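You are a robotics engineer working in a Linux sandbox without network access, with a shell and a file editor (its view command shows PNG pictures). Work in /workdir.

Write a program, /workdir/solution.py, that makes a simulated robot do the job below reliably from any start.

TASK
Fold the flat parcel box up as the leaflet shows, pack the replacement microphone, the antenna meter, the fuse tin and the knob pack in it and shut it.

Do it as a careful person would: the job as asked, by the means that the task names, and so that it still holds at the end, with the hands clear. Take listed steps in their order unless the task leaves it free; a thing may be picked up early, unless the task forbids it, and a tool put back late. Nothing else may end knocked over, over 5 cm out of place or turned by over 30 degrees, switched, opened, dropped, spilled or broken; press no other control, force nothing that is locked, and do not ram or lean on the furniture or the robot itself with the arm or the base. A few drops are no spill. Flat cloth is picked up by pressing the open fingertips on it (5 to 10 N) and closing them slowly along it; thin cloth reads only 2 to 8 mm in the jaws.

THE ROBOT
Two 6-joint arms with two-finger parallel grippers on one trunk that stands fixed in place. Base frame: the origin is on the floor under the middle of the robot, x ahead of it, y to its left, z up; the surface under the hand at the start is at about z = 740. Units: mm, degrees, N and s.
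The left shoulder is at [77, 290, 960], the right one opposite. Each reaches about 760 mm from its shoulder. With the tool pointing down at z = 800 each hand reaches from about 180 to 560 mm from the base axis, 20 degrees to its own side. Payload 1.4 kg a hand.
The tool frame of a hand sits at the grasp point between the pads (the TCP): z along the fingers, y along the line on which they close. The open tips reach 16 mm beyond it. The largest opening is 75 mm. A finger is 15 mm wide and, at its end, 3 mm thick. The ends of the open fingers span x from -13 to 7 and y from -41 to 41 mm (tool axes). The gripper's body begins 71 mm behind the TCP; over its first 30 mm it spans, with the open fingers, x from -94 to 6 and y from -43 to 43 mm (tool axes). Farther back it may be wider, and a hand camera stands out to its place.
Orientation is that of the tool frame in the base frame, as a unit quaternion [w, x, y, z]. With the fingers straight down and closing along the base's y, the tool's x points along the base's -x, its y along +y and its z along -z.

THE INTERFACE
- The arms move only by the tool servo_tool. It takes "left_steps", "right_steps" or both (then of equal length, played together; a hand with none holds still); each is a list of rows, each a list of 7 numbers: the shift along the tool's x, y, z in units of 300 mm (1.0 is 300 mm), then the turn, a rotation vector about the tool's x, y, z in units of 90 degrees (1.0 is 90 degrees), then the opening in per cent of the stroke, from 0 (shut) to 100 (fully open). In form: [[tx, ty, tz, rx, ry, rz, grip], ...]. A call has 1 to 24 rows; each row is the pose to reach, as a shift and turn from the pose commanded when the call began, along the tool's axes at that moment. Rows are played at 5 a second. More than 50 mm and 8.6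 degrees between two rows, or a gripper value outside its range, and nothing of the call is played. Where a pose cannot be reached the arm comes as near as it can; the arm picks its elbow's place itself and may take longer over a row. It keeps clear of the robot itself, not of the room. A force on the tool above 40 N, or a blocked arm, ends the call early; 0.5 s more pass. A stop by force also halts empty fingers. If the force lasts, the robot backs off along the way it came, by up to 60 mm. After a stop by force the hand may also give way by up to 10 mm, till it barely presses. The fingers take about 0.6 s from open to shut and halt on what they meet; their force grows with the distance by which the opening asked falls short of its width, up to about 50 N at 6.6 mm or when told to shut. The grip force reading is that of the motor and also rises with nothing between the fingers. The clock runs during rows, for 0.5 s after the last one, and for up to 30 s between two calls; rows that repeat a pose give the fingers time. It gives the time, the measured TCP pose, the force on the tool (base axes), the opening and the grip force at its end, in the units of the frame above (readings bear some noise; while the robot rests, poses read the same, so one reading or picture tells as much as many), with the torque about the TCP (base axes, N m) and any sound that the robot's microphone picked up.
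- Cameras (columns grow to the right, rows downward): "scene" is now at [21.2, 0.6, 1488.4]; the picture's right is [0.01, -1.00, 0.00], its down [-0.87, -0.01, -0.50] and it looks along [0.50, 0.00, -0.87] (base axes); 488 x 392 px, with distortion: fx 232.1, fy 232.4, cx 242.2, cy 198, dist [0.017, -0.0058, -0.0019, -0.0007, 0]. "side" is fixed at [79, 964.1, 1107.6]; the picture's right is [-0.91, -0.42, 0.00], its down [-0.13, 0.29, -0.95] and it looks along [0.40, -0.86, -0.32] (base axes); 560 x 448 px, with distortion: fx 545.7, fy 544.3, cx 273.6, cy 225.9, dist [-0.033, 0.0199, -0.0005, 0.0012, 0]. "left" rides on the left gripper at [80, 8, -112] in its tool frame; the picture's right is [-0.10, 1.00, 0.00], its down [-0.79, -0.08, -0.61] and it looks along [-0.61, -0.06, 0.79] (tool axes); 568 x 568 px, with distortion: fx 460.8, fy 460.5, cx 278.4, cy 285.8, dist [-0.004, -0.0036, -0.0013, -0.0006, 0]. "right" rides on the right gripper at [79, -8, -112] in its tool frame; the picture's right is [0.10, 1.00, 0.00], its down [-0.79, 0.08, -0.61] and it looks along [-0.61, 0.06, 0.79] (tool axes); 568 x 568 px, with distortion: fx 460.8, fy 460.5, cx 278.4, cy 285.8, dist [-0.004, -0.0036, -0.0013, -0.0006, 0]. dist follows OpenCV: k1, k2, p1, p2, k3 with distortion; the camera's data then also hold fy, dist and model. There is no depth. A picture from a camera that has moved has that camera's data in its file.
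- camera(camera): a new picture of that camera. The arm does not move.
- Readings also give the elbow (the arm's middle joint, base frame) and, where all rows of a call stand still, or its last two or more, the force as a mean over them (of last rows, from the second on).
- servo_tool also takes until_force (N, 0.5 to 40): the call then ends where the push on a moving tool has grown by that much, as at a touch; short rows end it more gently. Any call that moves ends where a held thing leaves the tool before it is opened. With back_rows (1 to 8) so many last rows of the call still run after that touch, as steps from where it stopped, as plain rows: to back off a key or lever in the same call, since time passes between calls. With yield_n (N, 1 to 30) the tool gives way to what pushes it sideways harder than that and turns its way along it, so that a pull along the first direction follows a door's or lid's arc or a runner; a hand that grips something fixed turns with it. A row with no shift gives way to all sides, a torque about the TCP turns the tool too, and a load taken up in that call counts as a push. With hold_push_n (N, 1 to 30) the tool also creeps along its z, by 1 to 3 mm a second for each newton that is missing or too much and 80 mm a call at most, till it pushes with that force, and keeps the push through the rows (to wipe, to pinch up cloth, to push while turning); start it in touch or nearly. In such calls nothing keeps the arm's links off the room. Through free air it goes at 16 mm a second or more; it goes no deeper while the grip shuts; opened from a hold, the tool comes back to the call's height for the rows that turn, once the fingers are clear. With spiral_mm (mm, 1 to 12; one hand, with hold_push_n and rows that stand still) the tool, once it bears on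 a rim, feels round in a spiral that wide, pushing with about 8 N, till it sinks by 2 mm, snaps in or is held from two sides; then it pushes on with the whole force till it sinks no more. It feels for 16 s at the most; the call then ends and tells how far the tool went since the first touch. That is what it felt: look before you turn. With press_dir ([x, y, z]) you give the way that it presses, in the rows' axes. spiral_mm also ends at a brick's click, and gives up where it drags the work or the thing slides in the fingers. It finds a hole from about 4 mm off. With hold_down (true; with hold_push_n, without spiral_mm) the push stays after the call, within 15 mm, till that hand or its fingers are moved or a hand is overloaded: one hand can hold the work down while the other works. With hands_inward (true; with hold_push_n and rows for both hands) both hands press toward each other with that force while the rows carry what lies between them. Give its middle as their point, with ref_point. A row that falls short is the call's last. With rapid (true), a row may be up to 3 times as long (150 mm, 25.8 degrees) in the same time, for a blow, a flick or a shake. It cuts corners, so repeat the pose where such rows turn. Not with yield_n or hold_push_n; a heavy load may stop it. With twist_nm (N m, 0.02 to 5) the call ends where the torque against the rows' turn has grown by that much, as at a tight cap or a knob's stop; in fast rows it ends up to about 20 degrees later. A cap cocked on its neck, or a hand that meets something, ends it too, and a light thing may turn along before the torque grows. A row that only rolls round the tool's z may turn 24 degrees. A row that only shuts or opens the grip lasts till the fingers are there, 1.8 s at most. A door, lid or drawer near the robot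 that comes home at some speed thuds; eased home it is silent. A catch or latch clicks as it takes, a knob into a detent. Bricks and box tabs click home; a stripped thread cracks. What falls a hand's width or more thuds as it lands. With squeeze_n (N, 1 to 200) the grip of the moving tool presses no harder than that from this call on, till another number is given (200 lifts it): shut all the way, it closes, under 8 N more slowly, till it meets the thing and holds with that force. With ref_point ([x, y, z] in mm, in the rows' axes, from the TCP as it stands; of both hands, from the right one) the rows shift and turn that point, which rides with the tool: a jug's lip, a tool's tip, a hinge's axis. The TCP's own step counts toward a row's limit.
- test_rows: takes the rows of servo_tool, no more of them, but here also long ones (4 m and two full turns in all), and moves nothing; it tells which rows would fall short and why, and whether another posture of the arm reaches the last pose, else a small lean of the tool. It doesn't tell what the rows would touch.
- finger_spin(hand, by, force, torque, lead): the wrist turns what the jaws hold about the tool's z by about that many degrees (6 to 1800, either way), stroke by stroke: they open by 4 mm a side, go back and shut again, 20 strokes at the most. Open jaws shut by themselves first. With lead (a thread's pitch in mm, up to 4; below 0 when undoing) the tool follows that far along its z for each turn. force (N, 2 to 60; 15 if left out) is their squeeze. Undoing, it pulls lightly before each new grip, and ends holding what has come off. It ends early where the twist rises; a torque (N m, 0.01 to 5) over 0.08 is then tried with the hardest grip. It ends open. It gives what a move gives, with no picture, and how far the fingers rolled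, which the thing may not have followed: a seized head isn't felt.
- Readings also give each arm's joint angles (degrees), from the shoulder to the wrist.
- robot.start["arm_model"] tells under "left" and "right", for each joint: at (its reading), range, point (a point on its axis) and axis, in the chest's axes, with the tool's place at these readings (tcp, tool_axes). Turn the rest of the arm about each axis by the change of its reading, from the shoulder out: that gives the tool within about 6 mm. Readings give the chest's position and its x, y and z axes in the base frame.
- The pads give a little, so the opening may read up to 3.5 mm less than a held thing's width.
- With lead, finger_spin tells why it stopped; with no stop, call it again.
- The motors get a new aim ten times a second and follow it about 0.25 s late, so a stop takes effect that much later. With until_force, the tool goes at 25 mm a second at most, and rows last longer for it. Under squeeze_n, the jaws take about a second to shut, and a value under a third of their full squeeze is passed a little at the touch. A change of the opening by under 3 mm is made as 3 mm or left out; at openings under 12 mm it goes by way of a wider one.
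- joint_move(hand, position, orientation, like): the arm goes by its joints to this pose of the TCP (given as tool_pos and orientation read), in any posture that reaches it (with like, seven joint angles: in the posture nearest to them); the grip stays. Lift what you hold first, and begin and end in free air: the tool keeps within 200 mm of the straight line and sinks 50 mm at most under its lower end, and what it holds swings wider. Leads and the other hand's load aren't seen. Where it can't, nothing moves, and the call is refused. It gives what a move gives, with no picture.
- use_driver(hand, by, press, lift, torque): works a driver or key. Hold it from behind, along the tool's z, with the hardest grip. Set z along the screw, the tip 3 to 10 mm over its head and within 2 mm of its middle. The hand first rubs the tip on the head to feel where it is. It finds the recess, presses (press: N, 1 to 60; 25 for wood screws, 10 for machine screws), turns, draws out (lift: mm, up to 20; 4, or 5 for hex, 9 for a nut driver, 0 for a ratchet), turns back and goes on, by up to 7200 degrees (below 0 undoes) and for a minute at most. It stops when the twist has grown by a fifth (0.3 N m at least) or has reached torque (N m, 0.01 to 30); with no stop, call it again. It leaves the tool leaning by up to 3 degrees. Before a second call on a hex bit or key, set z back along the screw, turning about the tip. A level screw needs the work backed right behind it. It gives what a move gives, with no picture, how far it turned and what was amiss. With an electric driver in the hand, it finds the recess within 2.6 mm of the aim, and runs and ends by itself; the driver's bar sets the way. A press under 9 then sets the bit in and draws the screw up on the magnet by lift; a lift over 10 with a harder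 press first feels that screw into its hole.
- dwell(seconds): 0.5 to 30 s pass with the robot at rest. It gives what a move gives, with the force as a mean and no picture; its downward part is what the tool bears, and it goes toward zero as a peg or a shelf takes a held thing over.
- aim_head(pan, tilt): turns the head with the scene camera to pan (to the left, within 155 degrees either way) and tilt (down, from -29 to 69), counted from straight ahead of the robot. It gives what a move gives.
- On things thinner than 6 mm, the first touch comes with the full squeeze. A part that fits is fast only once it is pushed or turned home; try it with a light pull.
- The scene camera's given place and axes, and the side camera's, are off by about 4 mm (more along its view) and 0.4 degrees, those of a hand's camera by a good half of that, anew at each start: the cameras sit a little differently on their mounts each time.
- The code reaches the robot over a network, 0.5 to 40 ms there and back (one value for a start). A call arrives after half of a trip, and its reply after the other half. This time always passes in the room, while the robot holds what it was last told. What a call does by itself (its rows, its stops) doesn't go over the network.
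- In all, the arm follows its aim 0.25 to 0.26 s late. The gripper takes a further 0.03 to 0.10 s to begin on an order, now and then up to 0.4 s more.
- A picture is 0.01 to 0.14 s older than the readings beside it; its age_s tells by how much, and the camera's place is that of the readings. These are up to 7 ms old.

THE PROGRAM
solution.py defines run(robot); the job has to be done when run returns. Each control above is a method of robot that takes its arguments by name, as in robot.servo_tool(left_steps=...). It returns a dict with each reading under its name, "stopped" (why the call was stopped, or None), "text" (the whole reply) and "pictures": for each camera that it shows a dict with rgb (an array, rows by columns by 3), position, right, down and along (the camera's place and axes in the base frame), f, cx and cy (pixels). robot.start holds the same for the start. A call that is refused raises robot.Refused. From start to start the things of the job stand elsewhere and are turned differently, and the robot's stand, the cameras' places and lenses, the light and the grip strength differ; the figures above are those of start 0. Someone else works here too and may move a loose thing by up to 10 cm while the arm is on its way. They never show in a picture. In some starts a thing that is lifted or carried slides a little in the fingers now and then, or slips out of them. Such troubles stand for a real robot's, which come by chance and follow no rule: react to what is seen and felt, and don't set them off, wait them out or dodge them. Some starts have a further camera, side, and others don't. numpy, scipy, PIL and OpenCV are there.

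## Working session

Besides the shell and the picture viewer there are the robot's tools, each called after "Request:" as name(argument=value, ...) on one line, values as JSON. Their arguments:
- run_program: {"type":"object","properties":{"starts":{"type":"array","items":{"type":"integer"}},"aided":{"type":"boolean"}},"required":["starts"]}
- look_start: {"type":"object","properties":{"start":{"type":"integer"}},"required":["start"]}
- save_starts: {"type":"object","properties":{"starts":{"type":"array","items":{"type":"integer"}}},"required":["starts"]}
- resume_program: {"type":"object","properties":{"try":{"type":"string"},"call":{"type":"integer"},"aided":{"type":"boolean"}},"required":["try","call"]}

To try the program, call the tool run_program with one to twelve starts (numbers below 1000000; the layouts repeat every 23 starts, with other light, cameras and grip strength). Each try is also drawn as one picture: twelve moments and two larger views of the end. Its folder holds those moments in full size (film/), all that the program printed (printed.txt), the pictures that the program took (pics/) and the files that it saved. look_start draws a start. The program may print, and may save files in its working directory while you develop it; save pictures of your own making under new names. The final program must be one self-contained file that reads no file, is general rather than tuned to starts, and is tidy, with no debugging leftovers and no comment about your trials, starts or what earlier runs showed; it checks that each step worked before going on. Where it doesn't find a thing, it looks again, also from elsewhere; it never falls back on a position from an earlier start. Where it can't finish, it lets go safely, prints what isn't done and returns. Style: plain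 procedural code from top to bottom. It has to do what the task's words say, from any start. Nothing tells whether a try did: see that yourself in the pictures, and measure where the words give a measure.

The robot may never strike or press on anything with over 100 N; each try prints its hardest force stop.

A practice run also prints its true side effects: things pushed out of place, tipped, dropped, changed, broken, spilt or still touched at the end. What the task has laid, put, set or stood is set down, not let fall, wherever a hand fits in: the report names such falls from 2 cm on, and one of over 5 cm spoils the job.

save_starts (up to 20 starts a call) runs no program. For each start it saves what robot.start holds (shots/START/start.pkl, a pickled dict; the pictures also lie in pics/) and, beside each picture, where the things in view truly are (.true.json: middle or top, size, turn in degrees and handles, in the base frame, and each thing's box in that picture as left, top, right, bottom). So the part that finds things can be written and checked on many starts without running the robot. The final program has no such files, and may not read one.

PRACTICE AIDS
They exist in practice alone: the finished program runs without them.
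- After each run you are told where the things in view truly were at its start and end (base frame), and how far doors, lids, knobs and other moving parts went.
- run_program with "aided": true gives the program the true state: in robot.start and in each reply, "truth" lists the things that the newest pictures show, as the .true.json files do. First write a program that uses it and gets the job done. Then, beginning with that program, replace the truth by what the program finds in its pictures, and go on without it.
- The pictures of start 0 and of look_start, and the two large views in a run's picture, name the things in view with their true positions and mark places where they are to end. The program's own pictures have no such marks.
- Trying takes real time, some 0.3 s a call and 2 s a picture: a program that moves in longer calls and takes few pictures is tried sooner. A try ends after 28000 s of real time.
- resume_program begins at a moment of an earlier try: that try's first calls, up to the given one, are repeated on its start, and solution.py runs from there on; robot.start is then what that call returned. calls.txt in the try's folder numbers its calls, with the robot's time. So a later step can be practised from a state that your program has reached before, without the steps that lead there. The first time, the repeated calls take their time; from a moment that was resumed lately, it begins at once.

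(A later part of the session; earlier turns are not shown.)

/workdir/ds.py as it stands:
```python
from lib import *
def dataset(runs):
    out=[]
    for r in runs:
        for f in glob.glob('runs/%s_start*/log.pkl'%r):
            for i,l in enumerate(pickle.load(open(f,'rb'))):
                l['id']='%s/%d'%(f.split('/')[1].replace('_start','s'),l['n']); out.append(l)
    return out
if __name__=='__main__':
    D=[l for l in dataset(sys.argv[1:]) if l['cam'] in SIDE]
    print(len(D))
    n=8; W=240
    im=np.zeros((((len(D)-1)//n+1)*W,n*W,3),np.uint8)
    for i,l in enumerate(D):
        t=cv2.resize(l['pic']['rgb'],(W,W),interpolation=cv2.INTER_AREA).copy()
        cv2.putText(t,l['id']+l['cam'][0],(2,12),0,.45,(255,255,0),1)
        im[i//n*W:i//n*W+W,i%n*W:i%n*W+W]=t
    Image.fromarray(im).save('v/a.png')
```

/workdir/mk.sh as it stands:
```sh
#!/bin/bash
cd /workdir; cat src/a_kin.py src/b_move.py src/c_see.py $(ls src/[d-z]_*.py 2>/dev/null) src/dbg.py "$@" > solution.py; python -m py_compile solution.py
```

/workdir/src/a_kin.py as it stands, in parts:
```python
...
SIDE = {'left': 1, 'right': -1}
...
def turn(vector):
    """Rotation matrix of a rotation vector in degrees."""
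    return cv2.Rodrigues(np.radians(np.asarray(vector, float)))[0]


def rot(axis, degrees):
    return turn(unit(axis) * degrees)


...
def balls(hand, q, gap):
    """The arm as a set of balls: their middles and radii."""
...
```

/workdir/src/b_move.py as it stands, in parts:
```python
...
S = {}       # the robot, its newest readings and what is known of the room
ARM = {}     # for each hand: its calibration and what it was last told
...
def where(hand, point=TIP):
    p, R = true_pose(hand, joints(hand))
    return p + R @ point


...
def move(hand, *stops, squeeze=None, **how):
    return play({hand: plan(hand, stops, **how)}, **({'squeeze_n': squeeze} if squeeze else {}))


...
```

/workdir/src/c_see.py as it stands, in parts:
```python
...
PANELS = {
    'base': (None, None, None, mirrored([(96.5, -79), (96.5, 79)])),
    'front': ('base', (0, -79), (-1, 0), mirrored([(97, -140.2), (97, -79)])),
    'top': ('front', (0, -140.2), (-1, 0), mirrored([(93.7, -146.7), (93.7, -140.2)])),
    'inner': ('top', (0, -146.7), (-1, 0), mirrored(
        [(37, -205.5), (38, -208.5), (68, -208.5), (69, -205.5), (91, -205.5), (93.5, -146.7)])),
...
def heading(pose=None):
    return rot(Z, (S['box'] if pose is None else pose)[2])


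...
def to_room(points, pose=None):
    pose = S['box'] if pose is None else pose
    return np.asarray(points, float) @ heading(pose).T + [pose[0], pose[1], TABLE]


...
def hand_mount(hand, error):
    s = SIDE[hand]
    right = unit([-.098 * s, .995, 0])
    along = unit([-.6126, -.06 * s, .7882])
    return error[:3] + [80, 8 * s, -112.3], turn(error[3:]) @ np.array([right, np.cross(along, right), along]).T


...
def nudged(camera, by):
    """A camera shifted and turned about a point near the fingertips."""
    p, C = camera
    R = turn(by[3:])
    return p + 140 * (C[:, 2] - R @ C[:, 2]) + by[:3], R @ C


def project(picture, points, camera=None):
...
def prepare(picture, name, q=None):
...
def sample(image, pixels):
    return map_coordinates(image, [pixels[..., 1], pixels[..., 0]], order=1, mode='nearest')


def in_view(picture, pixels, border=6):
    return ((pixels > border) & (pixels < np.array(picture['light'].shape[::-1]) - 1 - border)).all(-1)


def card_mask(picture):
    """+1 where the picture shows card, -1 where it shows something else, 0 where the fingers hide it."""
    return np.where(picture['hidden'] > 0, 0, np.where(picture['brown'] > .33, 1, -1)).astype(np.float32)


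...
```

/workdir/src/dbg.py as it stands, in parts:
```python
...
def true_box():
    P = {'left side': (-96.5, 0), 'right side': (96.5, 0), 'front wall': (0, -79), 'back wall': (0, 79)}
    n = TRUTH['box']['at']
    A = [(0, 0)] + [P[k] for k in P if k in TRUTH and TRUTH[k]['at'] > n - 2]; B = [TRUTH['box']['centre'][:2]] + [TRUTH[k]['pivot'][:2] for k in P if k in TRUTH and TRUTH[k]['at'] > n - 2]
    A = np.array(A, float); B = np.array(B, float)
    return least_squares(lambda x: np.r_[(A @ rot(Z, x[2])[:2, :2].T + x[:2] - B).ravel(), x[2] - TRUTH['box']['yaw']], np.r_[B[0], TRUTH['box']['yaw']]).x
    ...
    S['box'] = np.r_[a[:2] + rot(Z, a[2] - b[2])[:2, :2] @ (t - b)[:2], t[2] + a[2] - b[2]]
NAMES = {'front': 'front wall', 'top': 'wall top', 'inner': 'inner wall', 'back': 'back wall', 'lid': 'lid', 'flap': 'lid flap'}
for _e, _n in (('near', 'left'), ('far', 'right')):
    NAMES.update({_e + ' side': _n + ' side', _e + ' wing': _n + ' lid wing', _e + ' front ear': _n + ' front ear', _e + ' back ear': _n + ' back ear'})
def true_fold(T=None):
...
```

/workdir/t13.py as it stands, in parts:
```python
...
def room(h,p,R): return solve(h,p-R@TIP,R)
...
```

View /workdir/v/a.png

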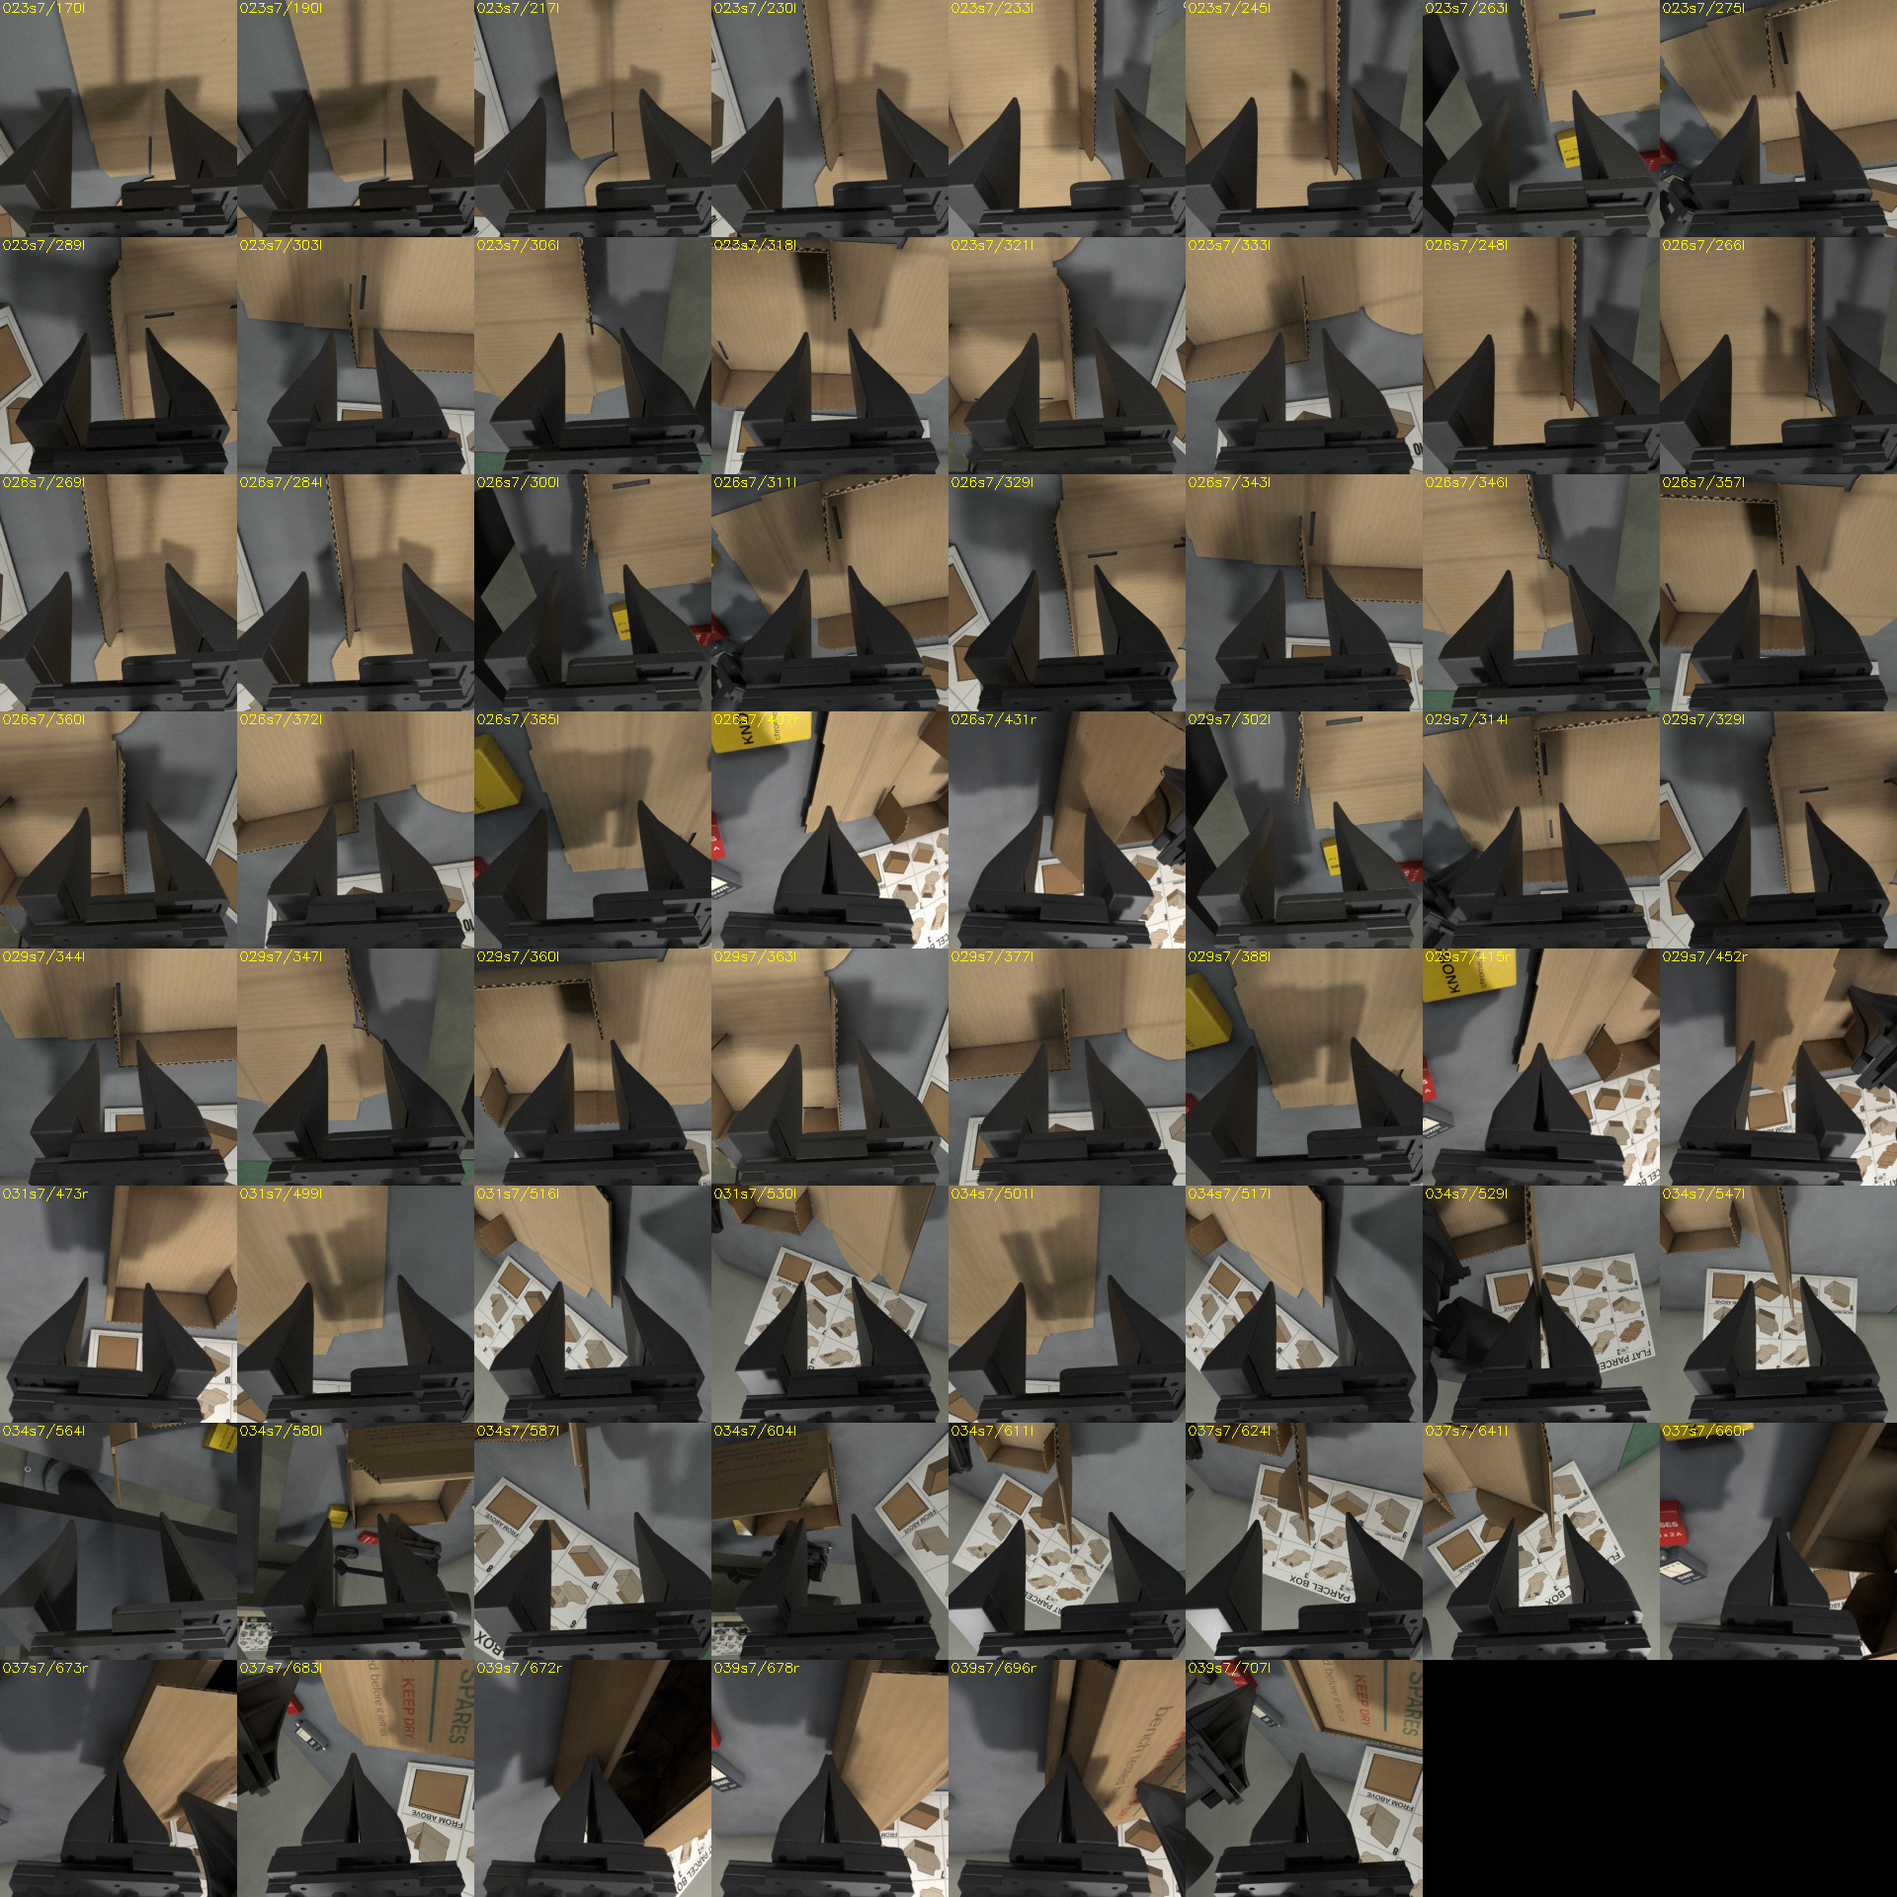

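```bash
cd /workdir && cat > src/cc_track.py <<'E'


# ---------------------------------------------------------------- following the box as it is folded

NAMES = list(PANELS)
CUT, CREASE, SLOT = range(3)


def outline_marks():
    """Points on the panels' edges: panel, kind, place on the flat blank and outward normal."""
    rows = [(0, SLOT, u * e, -71.4, 0, 1) for u in range(40, 68, 6) for e in (-1, 1)]
    for index, (name, (parent, point, axis, outline)) in enumerate(PANELS.items()):
        corners = np.array(outline, float)
        hinges = [(other, np.array(panel[1]), np.array(panel[2])) for other, panel in PANELS.items()
                  if name in (other, panel[0]) and panel[0]]
        for a, b in zip(corners, np.roll(corners, -1, 0)):
            length = np.linalg.norm(b - a)
            normal = np.array([b[1] - a[1], a[0] - b[0]]) / max(length, 1e-9)
            normal *= np.sign(cv2.contourArea(corners.astype(np.float32), True))
            for share in (np.arange(int(length / 6)) + .5) / max(int(length / 6), 1) if length > 9 else []:
                p = a + (b - a) * share
                on = [other for other, at, axis in hinges if abs((p - at) @ axis[::-1]) < .1
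                      and cv2.pointPolygonTest(np.array(PANELS[other][3], np.float32), tuple(p), True) > -.2]
                if on in ([], [name]):
                    rows.append((index, CREASE if on else CUT, *p, *normal))
    rows = np.array(rows)
    level = np.zeros((len(rows), 1))
    return rows[:, 0].astype(int), rows[:, 1], np.c_[rows[:, 2:4], level], np.c_[rows[:, 4:], level]


MARK_PANEL, MARK_KIND, MARK_POINT, MARK_NORMAL = outline_marks()
STENCILS = [cv2.fillPoly(np.zeros((700, 700), np.uint8), [np.round(np.array(panel[3]) + 350).astype(np.int32)], 1)
            for panel in PANELS.values()]


def panel_frames(pose, fold):
    """For every panel, the turn and shift from the flat blank to its place in the room."""
    frames = {'base': (heading(pose), to_room(1.5 * Z, pose))}
    for name, (parent, point, axis, outline) in list(PANELS.items())[1:]:
        R, shift = frames[parent]
        bend, point = turn(np.r_[axis, 0] * fold[name]), np.r_[point, 0]
        frames[name] = R @ bend, shift + R @ (point - bend @ point)
    return [np.array(part) for part in zip(*frames.values())]


def lay(frames, panels, points, shifted=True):
    return np.einsum('nij,nj->ni', frames[0][panels], points) + shifted * frames[1][panels]


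def covered(picture):
    """Where the robot's own hands and arms hide the room in a picture."""
    mask = np.zeros(picture['light'].shape, np.uint8)
    for hand, (q, gap) in picture['arms'].items():
        if hand == picture['name']:
            mount = hand_mount(hand, ARM[hand]['mount'])
            finger = [(18, -7, 4), (-20, -36, 11), (-54, -62, 27), (-72, -62, 29)]
            for s in (-1, 1):
                for pair in zip(finger[:-1], finger[1:]):
                    corners = [(x, s * (gap / 2 + y), z) for z, back, thick in pair for x in (8, back) for y in (-1, thick)]
                    cv2.fillConvexPoly(mask, cv2.convexHull(project(picture, np.array(corners), mount).astype(np.int32)), 1)
            mask[int(project(picture, np.array([[-62., -40, -54], [-62, 40, -54]]), mount)[:, 1].min()):] = 1
        else:
            middles, radii = balls(hand, q + ARM[hand]['offset'], gap)
            middles = middles + ARM[hand]['shift']
            depths = (middles - picture['camera'][0]) @ picture['camera'][1][:, 2]
            for at, radius, depth in zip(project(picture, middles).astype(int), radii, depths):
                if depth > 40:
                    cv2.circle(mask, tuple(at.tolist()), int((radius + 5) * picture['f'] / depth), 1, -1)
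    return cv2.dilate(mask, np.ones((9, 9) if picture['name'] in SIDE else (3, 3)))


def visible_marks(picture, camera, frames, fold, chosen):
    """Of the chosen marks, those in sight: their numbers, places on the blank, pixels, directions and looks."""
    index = np.nonzero(chosen)[0]
    panels, kinds, outward = MARK_PANEL[index], MARK_KIND[index], MARK_NORMAL[index]
    eyes = np.einsum('nji,nj->ni', frames[0], camera[0] - frames[1])
    faces = np.sign(eyes[:, 2])
    parents = np.array([NAMES.index(panel[0] or 'base') for panel in PANELS.values()])[panels]
    half = np.radians([fold.get(name, 0.) for name in NAMES])[panels, None] / 2
    inside = (faces[panels] > 0) & (faces[parents] > 0)
    crease = kinds == CREASE
    flat = crease & (np.abs(half[:, 0]) < .1) & (faces[panels] == faces[parents])
    bisector = np.cos(half) * Z - np.sin(half) * outward
    offset = np.where(crease[:, None], bisector * np.where(inside[:, None], 1 / np.cos(np.minimum(half, 1)), -1),
                      faces[panels, None] * Z)
    points = MARK_POINT[index] + 1.5 * offset
    places = lay(frames, panels, points)
    rays = np.einsum('mji,nj->mni', frames[0], places - camera[0])
    share = -eyes[:, 2, None] / np.where(np.abs(rays[..., 2]) < 1e-6, 1e-6, rays[..., 2])
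    hits = np.clip(eyes[:, None, :2] + share[..., None] * rays[..., :2] + 350.5, 0, 699).astype(int)
    hidden = np.zeros(len(index), bool)
    for panel, stencil in enumerate(STENCILS):
        hidden |= ((stencil[hits[panel, :, 1], hits[panel, :, 0]] > 0) & (share[panel] > 0) & (panels != panel)
                   & ((1 - share[panel]) * np.linalg.norm(rays[panel], axis=1) > 1) & ~(crease & (parents == panel)))
    at = project(picture, places, camera)
    tangent = project(picture, lay(frames, panels, points + np.cross(Z, outward)), camera) - at
    scale = np.linalg.norm(tangent, axis=1, keepdims=True) + 1e-9
    across = tangent[:, ::-1] * [1, -1] / scale
    away = np.where((crease & ~flat)[:, None], -bisector, outward)
    across *= np.sign(((project(picture, lay(frames, panels, points + away), camera) - at) * across).sum(1) + 1e-9)[:, None]
    band = ((project(picture, lay(frames, panels, points - 3 * offset), camera) - at) * across).sum(1)
    keep = ~hidden & in_view(picture, at) & (sample(picture['hidden'], at) == 0) & ((places - camera[0]) @ camera[1][:, 2] > 30)
    parts = dict(index=index, points=points, at=at, across=across, band=np.maximum(band, 0) * (kinds == CUT),
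                 line=flat | (kinds == SLOT), rim=(kinds == CUT) | (crease & (faces[panels] != faces[parents])),
                 length=3 * scale[:, 0])
    return {key: part[keep] for key, part in parts.items()}


def profiles(picture, marks, reach):
    """How much the picture looks like each mark's edge, at every half pixel across it."""
    s = np.arange(-reach - 5, reach + 5.1, .5)
    along = marks['across'][:, ::-1] * [1, -1] * np.clip(marks['length'], 1.5, 8)[:, None]
    strip = (marks['at'][:, None, None] + marks['across'][:, None, None] * s[:, None, None]
             + along[:, None, None] * np.linspace(-1, 1, 5)[:, None])
    outer = strip + (marks['across'] * marks['band'][:, None])[:, None, None]
    slope = lambda key, pixels: gaussian_filter1d(sample(picture[key], pixels).mean(-1), 1.5, order=1) * 2
    step = (np.tanh(np.abs(slope('light', strip)) / .08) + np.tanh(np.abs(slope('light', outer)) / .08)) / 2
    rim = np.tanh(np.maximum(-slope('brown', outer), 0) / .08)
    line = np.tanh(np.maximum(gaussian_filter1d(sample(picture['light'], strip).mean(-1), 4, order=2), 0) / .0012)
    score = np.where(marks['line'][:, None], .7 * line, .7 * step + rim * marks['rim'][:, None]) - .25
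    score[sample(picture['hidden'], strip[:, :, 2]) > 0] = 0
    return s[10:-10], score[:, 10:-10]
E
python - <<'E'
s=open('/workdir/src/dbg.py').read()
s=s.replace("NAMES","TNAMES")
open('/workdir/src/dbg.py','w').write(s)
E
sed -i 's#cat src/a_kin.py src/b_move.py src/c_see.py #cat src/a_kin.py src/b_move.py src/c_see.py src/cc_track.py #' mk.sh
cat > lib.py <<'E'
import glob
exec(''.join(open(f).read() for f in ['/workdir/src/a_kin.py','/workdir/src/b_move.py','/workdir/src/c_see.py','/workdir/src/cc_track.py']+sorted(glob.glob('/workdir/src/[d-z]_*.py'))))
import pickle,json,time,sys
from PIL import Image
np.set_printoptions(precision=2,suppress=True,linewidth=200)
TNAMES = {'front': 'front wall', 'top': 'wall top', 'inner': 'inner wall', 'back': 'back wall', 'lid': 'lid', 'flap': 'lid flap'}
for _e, _n in (('near', 'left'), ('far', 'right')):
    TNAMES.update({_e + ' side': _n + ' side', _e + ' wing': _n + ' lid wing', _e + ' front ear': _n + ' front ear', _e + ' back ear': _n + ' back ear'})
def load(l):
    ARM.update(l['arm']); S['box']=np.array(l['box'])
    T=l['truth']; S['fold']={k:T.get(v,{}).get('now',0.) for k,v in TNAMES.items()} if T else dict(l['fold'])
    p=prepare(l['pic'],l['cam'],l['q'].get(l['cam']))
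    p['arms']={h:(l['q'][h],l['op'][h]) for h in SIDE}; p['hidden']=covered(p)
    return p
def overlay(p,camera,pose,fold,scale=1):
    im=cv2.resize(p['rgb'],None,fx=scale,fy=scale,interpolation=cv2.INTER_CUBIC).copy()
    h=cv2.resize(p['hidden'],None,fx=scale,fy=scale,interpolation=cv2.INTER_NEAREST)
    cv2.drawContours(im,cv2.findContours(h,cv2.RETR_LIST,cv2.CHAIN_APPROX_NONE)[0],-1,(0,120,255),1)
    m=visible_marks(p,camera,panel_frames(pose,fold),fold,MARK_PANEL>=0)
    for at,ac,b,line,rim in zip(m['at'],m['across'],m['band'],m['line'],m['rim']):
        a=((at+.5)*scale-.5); c=a+ac*b*scale
        cv2.circle(im,tuple(np.round(a).astype(int).tolist()),1,(255,0,255) if line else (0,255,0) if rim else (0,255,255),-1)
        if b>1: cv2.circle(im,tuple(np.round(c).astype(int).tolist()),1,(255,0,0),-1)
    return im
def sheet(ims,n,out='v/a.png',labels=None):
    H=max(i.shape[0] for i in ims); W=max(i.shape[1] for i in ims)
    im=np.zeros((((len(ims)-1)//n+1)*H,n*W,3),np.uint8)
    for i,t in enumerate(ims):
        t=np.ascontiguousarray(t)
        if labels: cv2.putText(t,labels[i],(2,14),0,.5,(255,255,0),1)
        im[i//n*H:i//n*H+t.shape[0],i%n*W:i%n*W+t.shape[1]]=t
    Image.fromarray(im).save(out)
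E
cat > t14.py <<'E'
from ds import *
D={l['id']:l for l in dataset(['023','029','031','034','037','039'])}
print(len(MARK_PANEL))
ids=['023s7/217','029s7/314','029s7/415','031s7/473','034s7/580','037s7/641']
ims=[]
for i in ids:
    p=load(D[i]); t=time.time(); ims.append(overlay(p,p['camera'],S['box'],S['fold'])); print(time.time()-t)
sheet(ims,3,labels=ids)
E
python t14.py
```

```text
672
0.01192474365234375
0.0071451663970947266
0.005812644958496094
0.006585121154785156
0.007935285568237305
0.008291006088256836
```

View /workdir/v/a.png

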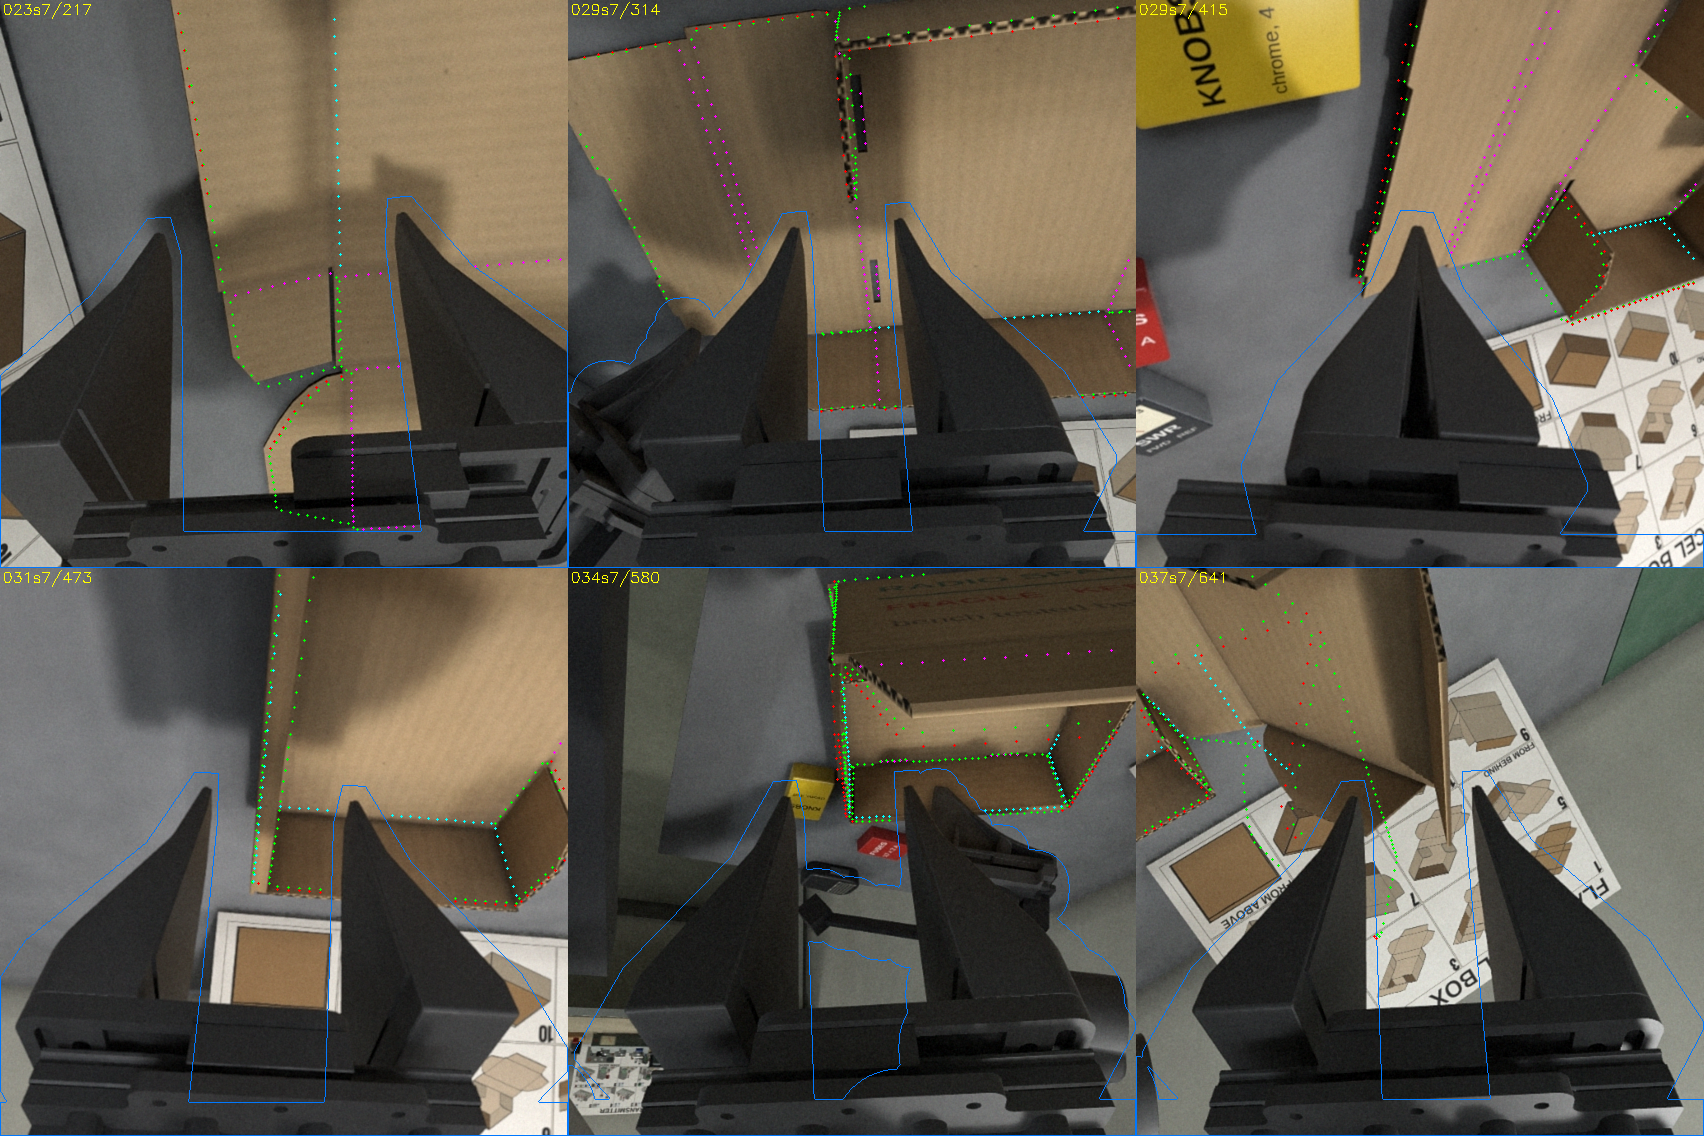

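```bash
cd /workdir && python - <<'E'
s=open('src/cc_track.py').read()
s=s.replace("""            mask[int(project(picture, np.array([[-62., -40, -54], [-62, 40, -54]]), mount)[:, 1].min()):] = 1
""","""            mask[int(picture['cy']) + 134:] = 1
""").replace("finger = [(18, -7, 4), (-20, -36, 11), (-54, -62, 27), (-72, -62, 29)]","finger = [(17, -7, 3), (-20, -36, 9), (-54, -62, 23), (-72, -62, 23)]").replace("for x in (8, back) for y in (-1, thick)","for x in (7, back) for y in (0, thick)")
s+='''

RIMS = [np.c_[points, np.zeros(len(points))] for points in (
    np.vstack([np.linspace(a, b, int(np.linalg.norm(np.subtract(b, a)) / 15) + 1, endpoint=False)
               for a, b in zip(panel[3], panel[3][1:] + panel[3][:1])]) for panel in PANELS.values())]


def moved_by(creases):
    """Which marks lie on panels that these creases move."""
    def hangs(name):
        return name in creases or (name != 'base' and hangs(PANELS[name][0]))
    return np.array([hangs(name) for name in NAMES])[MARK_PANEL]


def likeness(picture, camera, pose, fold, chosen):
    """How well the box, so placed and folded, explains the edges and the card's colour in a picture."""
    frames = panel_frames(pose, fold)
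    marks = visible_marks(picture, camera, frames, fold, chosen)
    score = 0.
    if len(marks['at']):
        s, found = profiles(picture, marks, 4 if picture['name'] in SIDE else 1)
        score = ((found + .25) * np.exp(-.5 * (s / s[-1]) ** 2) - .35).max(1).sum()
    shrink = len(picture['card']) / len(picture['light'])
    shape = np.zeros(picture['card'].shape, np.uint8)
    for R, shift, rim in zip(*frames, RIMS):
        pixels = (project(picture, rim @ R.T + shift, camera) + .5) * shrink - .5
        cv2.fillPoly(shape, [np.round(pixels * 8).astype(np.int32)], 1, shift=3)
    return score + .15 * picture['card'][shape > 0].sum()


def shift_box(picture, pose, fold, chosen, spread):
    """The pose within some spread of the given one at which most of the box's edges fall on the picture's."""
    camera, frames = picture['camera'], panel_frames(pose, fold)
    marks = visible_marks(picture, camera, frames, fold, chosen)
    if len(marks['at']) < 12:
        return pose
    places = lay(frames, MARK_PANEL[marks['index']], marks['points'])
    middle = places.mean(0)
    slopes = np.array([((project(picture, places + step, camera) - marks['at']) * marks['across']).sum(1)
                       for step in (X, Y, np.radians(np.cross(Z, places - middle)))])
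    steps = np.linspace(-2.5, 2.5, 31) * spread
    trials = np.stack(np.meshgrid(steps, steps, steps[::3] / 5), -1).reshape(-1, 3)
    s, found = profiles(picture, marks, int(min(np.abs(trials @ slopes).max(), 80)) + 2)
    found = gaussian_filter1d(found, max(1., np.abs(slopes[:2]).mean() * spread / 4))
    cells = np.clip(np.round((trials @ slopes - s[0]) * 2).astype(int), 0, len(s) - 1)
    score = found[np.arange(len(found)), cells].sum(1) - ((trials * [1, 1, 5] / spread) ** 2).sum(1)
    dx, dy, spin = trials[score.argmax()]
    return np.r_[(rot(Z, spin) @ (to_room(0 * Z, pose) - middle) + middle)[:2] + [dx, dy], pose[2] + spin]


def scan_creases(picture, camera, pose, fold, ranges):
    """The angles within these ranges that fit best. A crease and the one that hangs on it are tried together."""
    fold = dict(fold)
    for name in [name for name in NAMES if name in ranges]:
        group = [name] + [other for other in ranges if (name, other) in (('back', 'lid'), ('front', 'inner'))]
        chosen = moved_by(group)
        spans = [ranges[key] for key in group]
        for count in (9, 7, 7) if len(group) > 1 else (int(np.ptp(spans) / 2) + 3, 5):
            grids = [np.linspace(*span, count) for span in spans]
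            trials = np.stack(np.meshgrid(*grids), -1).reshape(-1, len(group))
            if len(group) > 1 and name == 'back':
                trials[:, 1] -= trials[:, 0] - trials[:, 0].mean()
            scores = [likeness(picture, camera, pose, {**fold, **dict(zip(group, trial))}, chosen)
                      - 1e-3 * np.abs(trial - [fold[key] for key in group]).sum() for trial in trials]
            best = trials[np.argmax(scores)]
            spans = [(angle - 1.3 * (grid[1] - grid[0]), angle + 1.3 * (grid[1] - grid[0])) for angle, grid in zip(best, grids)]
        fold.update(zip(group, best))
    return fold


def fit_box(picture, pose, fold, ranges, spread):
    """Fit the box's pose and its creases' angles to a picture."""
    loose = [name for name in NAMES if name in ranges or (abs(fold.get(name, 0)) > 5 and name not in ('top', 'inner'))]
    before = np.r_[pose, 0, 0, 0, [fold[name] for name in loose]]
    doubt = np.r_[spread, spread, spread / 5, 2, .6, .6, [np.ptp(ranges[name]) / 3 if name in ranges else 1.5 for name in loose]]
    unpack = lambda x: (nudged(picture['camera'], np.r_[0, 0, x[3:6], 0]), x[:3], {**fold, **dict(zip(loose, x[6:]))})
    x = before.copy()
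    x[:3] = shift_box(picture, pose, fold, ~moved_by(ranges), spread)
    scale = 1. if picture['name'] in SIDE else .4
    for attempt in range(2):
        angles = scan_creases(picture, *unpack(x), ranges)
        x[6:] = [angles[name] for name in loose]
        for reach in 7 * scale, 4 * scale, 3 * scale:
            camera, at, angles = unpack(x)
            marks = visible_marks(picture, camera, panel_frames(at, angles), angles, MARK_PANEL >= 0)
            if len(marks['at']) < 10:
                return None
            s, found = profiles(picture, marks, round(reach))
            k = (found * np.exp(-.5 * (s / reach) ** 2)).argmax(1)
            strength = np.clip(found[np.arange(len(k)), k], 0, 1)
            seen = marks['at'] + marks['across'] * s[k, None]

            def errors(x):
                camera, at, angles = unpack(x)
                places = lay(panel_frames(at, angles), MARK_PANEL[marks['index']], marks['points'])
                misses = ((project(picture, places, camera) - seen) * marks['across']).sum(1) / scale / 1.5
                return np.r_[np.arcsinh(misses) * np.sqrt(strength) / 2, (x - before) / doubt]

            fit = least_squares(errors, x, max_nfev=8)
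            x = fit.x
    camera, at, angles = unpack(x)
    matched = found[:, np.abs(s) <= 2 * scale].max(1) > .15
    unsure = np.sqrt(np.diag(np.linalg.inv(fit.jac.T @ fit.jac)))
    shares = {name: matched[moved_by([name])[marks['index']]] for name in ranges}
    return dict(pose=at, fold=angles, camera=camera, lift=x[3], share=matched.mean(), count=matched.sum(),
                unsure=dict(zip(loose, unsure[6:]), pose=unsure[:2].max()),
                shares={name: part.sum() / max(len(part), 6) for name, part in shares.items()})
'''
open('src/cc_track.py','w').write(s)
s=open('lib.py').read()
s=s.replace("p['hidden']=covered(p)\n","p['hidden']=covered(p)\n    k=.25 if l['cam'] in SIDE else 1; p['card']=cv2.resize(card_mask(p),None,fx=k,fy=k,interpolation=cv2.INTER_AREA)*(1 if k<1 else 2)\n")
open('lib.py','w').write(s)
E
cat > t15.py <<'E'
from ds import *
D={l['id']:l for l in dataset(['023','026','029','031','034','037','039'])}
rng=np.random.default_rng(int(sys.argv[1]))
C={'023s7/170':{'far side':(0,50)},'023s7/190':{'far side':(0,50)},'023s7/217':{'far side':(0,60)},'023s7/230':{'far side':(20,110)},'023s7/233':{'near side':(20,110)},
'029s7/302':{'near side':(70,110)},'029s7/314':{'near front ear':(0,110)},'029s7/344':{'far front ear':(0,110)},'029s7/360':{'near back ear':(0,110)},'029s7/377':{'far back ear':(0,110)},
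'029s7/388':{},'029s7/415':{'top':(0,30),'inner':(0,20)},'031s7/473':{},'034s7/501':{},'034s7/517':{'flap':(0,50)},'034s7/547':{'back':(20,70),'lid':(0,50),'flap':(-10,40)},
'034s7/580':{'back':(20,70),'lid':(0,50),'near wing':(0,110)},'037s7/641':{'back':(10,60),'lid':(0,50),'flap':(0,80)},'039s7/678':{'lid':(40,80),'flap':(30,80)},'039s7/707':{'lid':(70,100)}}
ims=[]
for i,r in C.items():
    p=load(D[i]); t=time.time(); true=dict(S['fold']); f=dict(true)
    for k in r: f[k]=np.mean(r[k])
    pose=S['box']+rng.normal(size=3)*[3,3,.6]
    o=fit_box(p,pose,f,r,4)
    if o is None: print(i,'none'); ims.append(p['rgb']); continue
    print(i,'%.1fs'%(time.time()-t),'d',o['pose']-S['box'],'lift %.1f'%o['lift'],'share %.2f n %d'%(o['share'],o['count']),'u %.1f'%o['unsure']['pose'],{k:'%.0f/%.0f u%.1f s%.2f'%(o['fold'][k],true[k],o['unsure'][k],o['shares'][k]) for k in r})
    ims.append(cv2.resize(overlay(p,o['camera'],o['pose'],o['fold']),None,fx=.7,fy=.7,interpolation=cv2.INTER_AREA))
sheet(ims,5,labels=list(C))
E
python t15.py 0
```

```text
023s7/170 0.6s d [ 1.1  -1.15 -0.08] lift 0.5 share 0.76 n 60 u 1.6 {'far side': '-2/0 u2.6 s0.77'}
023s7/190 0.6s d [ 0.08 -1.37 -0.11] lift 0.5 share 0.78 n 59 u 1.6 {'far side': '1/5 u2.8 s0.76'}
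023s7/217 0.7s d [ 2.41 -0.79 -0.53] lift 0.9 share 0.70 n 80 u 1.7 {'far side': '17/19 u2.1 s0.68'}
023s7/230 0.9s d [ 0.54 -0.09 -0.13] lift -0.2 share 0.73 n 85 u 1.9 {'far side': '75/76 u0.8 s0.79'}
023s7/233 1.0s d [-1.22  1.   -0.42] lift 0.4 share 0.85 n 138 u 1.4 {'near side': '77/76 u0.8 s0.92'}
029s7/302 0.6s d [-1.51  0.88  0.01] lift -1.0 share 0.77 n 112 u 1.3 {'near side': '90/88 u0.7 s1.00'}
029s7/314 1.0s d [-1.1  -0.56  0.16] lift -0.9 share 0.86 n 205 u 0.7 {'near front ear': '-0/88 u0.5 s0.71'}
029s7/344 0.9s d [ 4.12 -1.5   0.03] lift -0.2 share 0.92 n 135 u 1.4 {'far front ear': '90/89 u0.7 s1.00'}
029s7/360 1.0s d [ 0.13  1.08 -0.3 ] lift 0.1 share 0.76 n 183 u 0.6 {'near back ear': '-0/82 u0.6 s0.65'}
029s7/377 0.9s d [ 0.8  -0.45  0.16] lift -0.3 share 0.84 n 114 u 1.4 {'far back ear': '89/89 u0.8 s1.00'}
029s7/388 0.4s d [-3.24 -3.5  -0.29] lift -1.1 share 0.65 n 73 u 2.1 {}
029s7/415 1.0s d [-2.63  3.    0.77] lift 1.1 share 0.92 n 191 u 1.2 {'top': '2/4 u4.8 s0.81', 'inner': '8/7 u4.9 s1.00'}
031s7/473 0.4s d [ 0.92 -2.73  0.2 ] lift -1.9 share 0.97 n 151 u 1.5 {}
034s7/501 0.3s d [0.29 0.38 0.  ] lift 0.4 share 0.75 n 61 u 1.7 {}
034s7/517 0.8s d [ 1.11 -1.9   0.08] lift 0.1 share 0.86 n 185 u 1.3 {'flap': '20/20 u1.1 s0.60'}
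034s7/547 5.0s d [3.13 1.78 0.95] lift 0.8 share 0.90 n 242 u 2.5 {'back': '44/44 u1.0 s0.84', 'lid': '27/28 u1.2 s0.84', 'flap': '13/12 u0.9 s0.87'}
034s7/580 5.0s d [1.3  1.44 0.51] lift -0.7 share 0.93 n 266 u 1.9 {'back': '43/43 u1.3 s0.94', 'lid': '24/26 u1.3 s0.93', 'near wing': '88/88 u0.7 s0.98'}
037s7/641 5.4s d [ 0.91  1.52 -0.05] lift -0.5 share 0.92 n 182 u 2.4 {'back': '25/43 u1.1 s0.90', 'lid': '34/33 u1.4 s0.89', 'flap': '55/55 u1.0 s0.81'}
039s7/678 1.2s d [-4.1  -0.33  0.28] lift 0.4 share 0.69 n 62 u 3.9 {'lid': '58/58 u1.6 s0.65', 'flap': '54/55 u16.0 s0.42'}
039s7/707 0.7s d [ 1.4  -2.19 -0.15] lift 0.6 share 1.00 n 81 u 2.7 {'lid': '90/94 u1.1 s1.00'}
```

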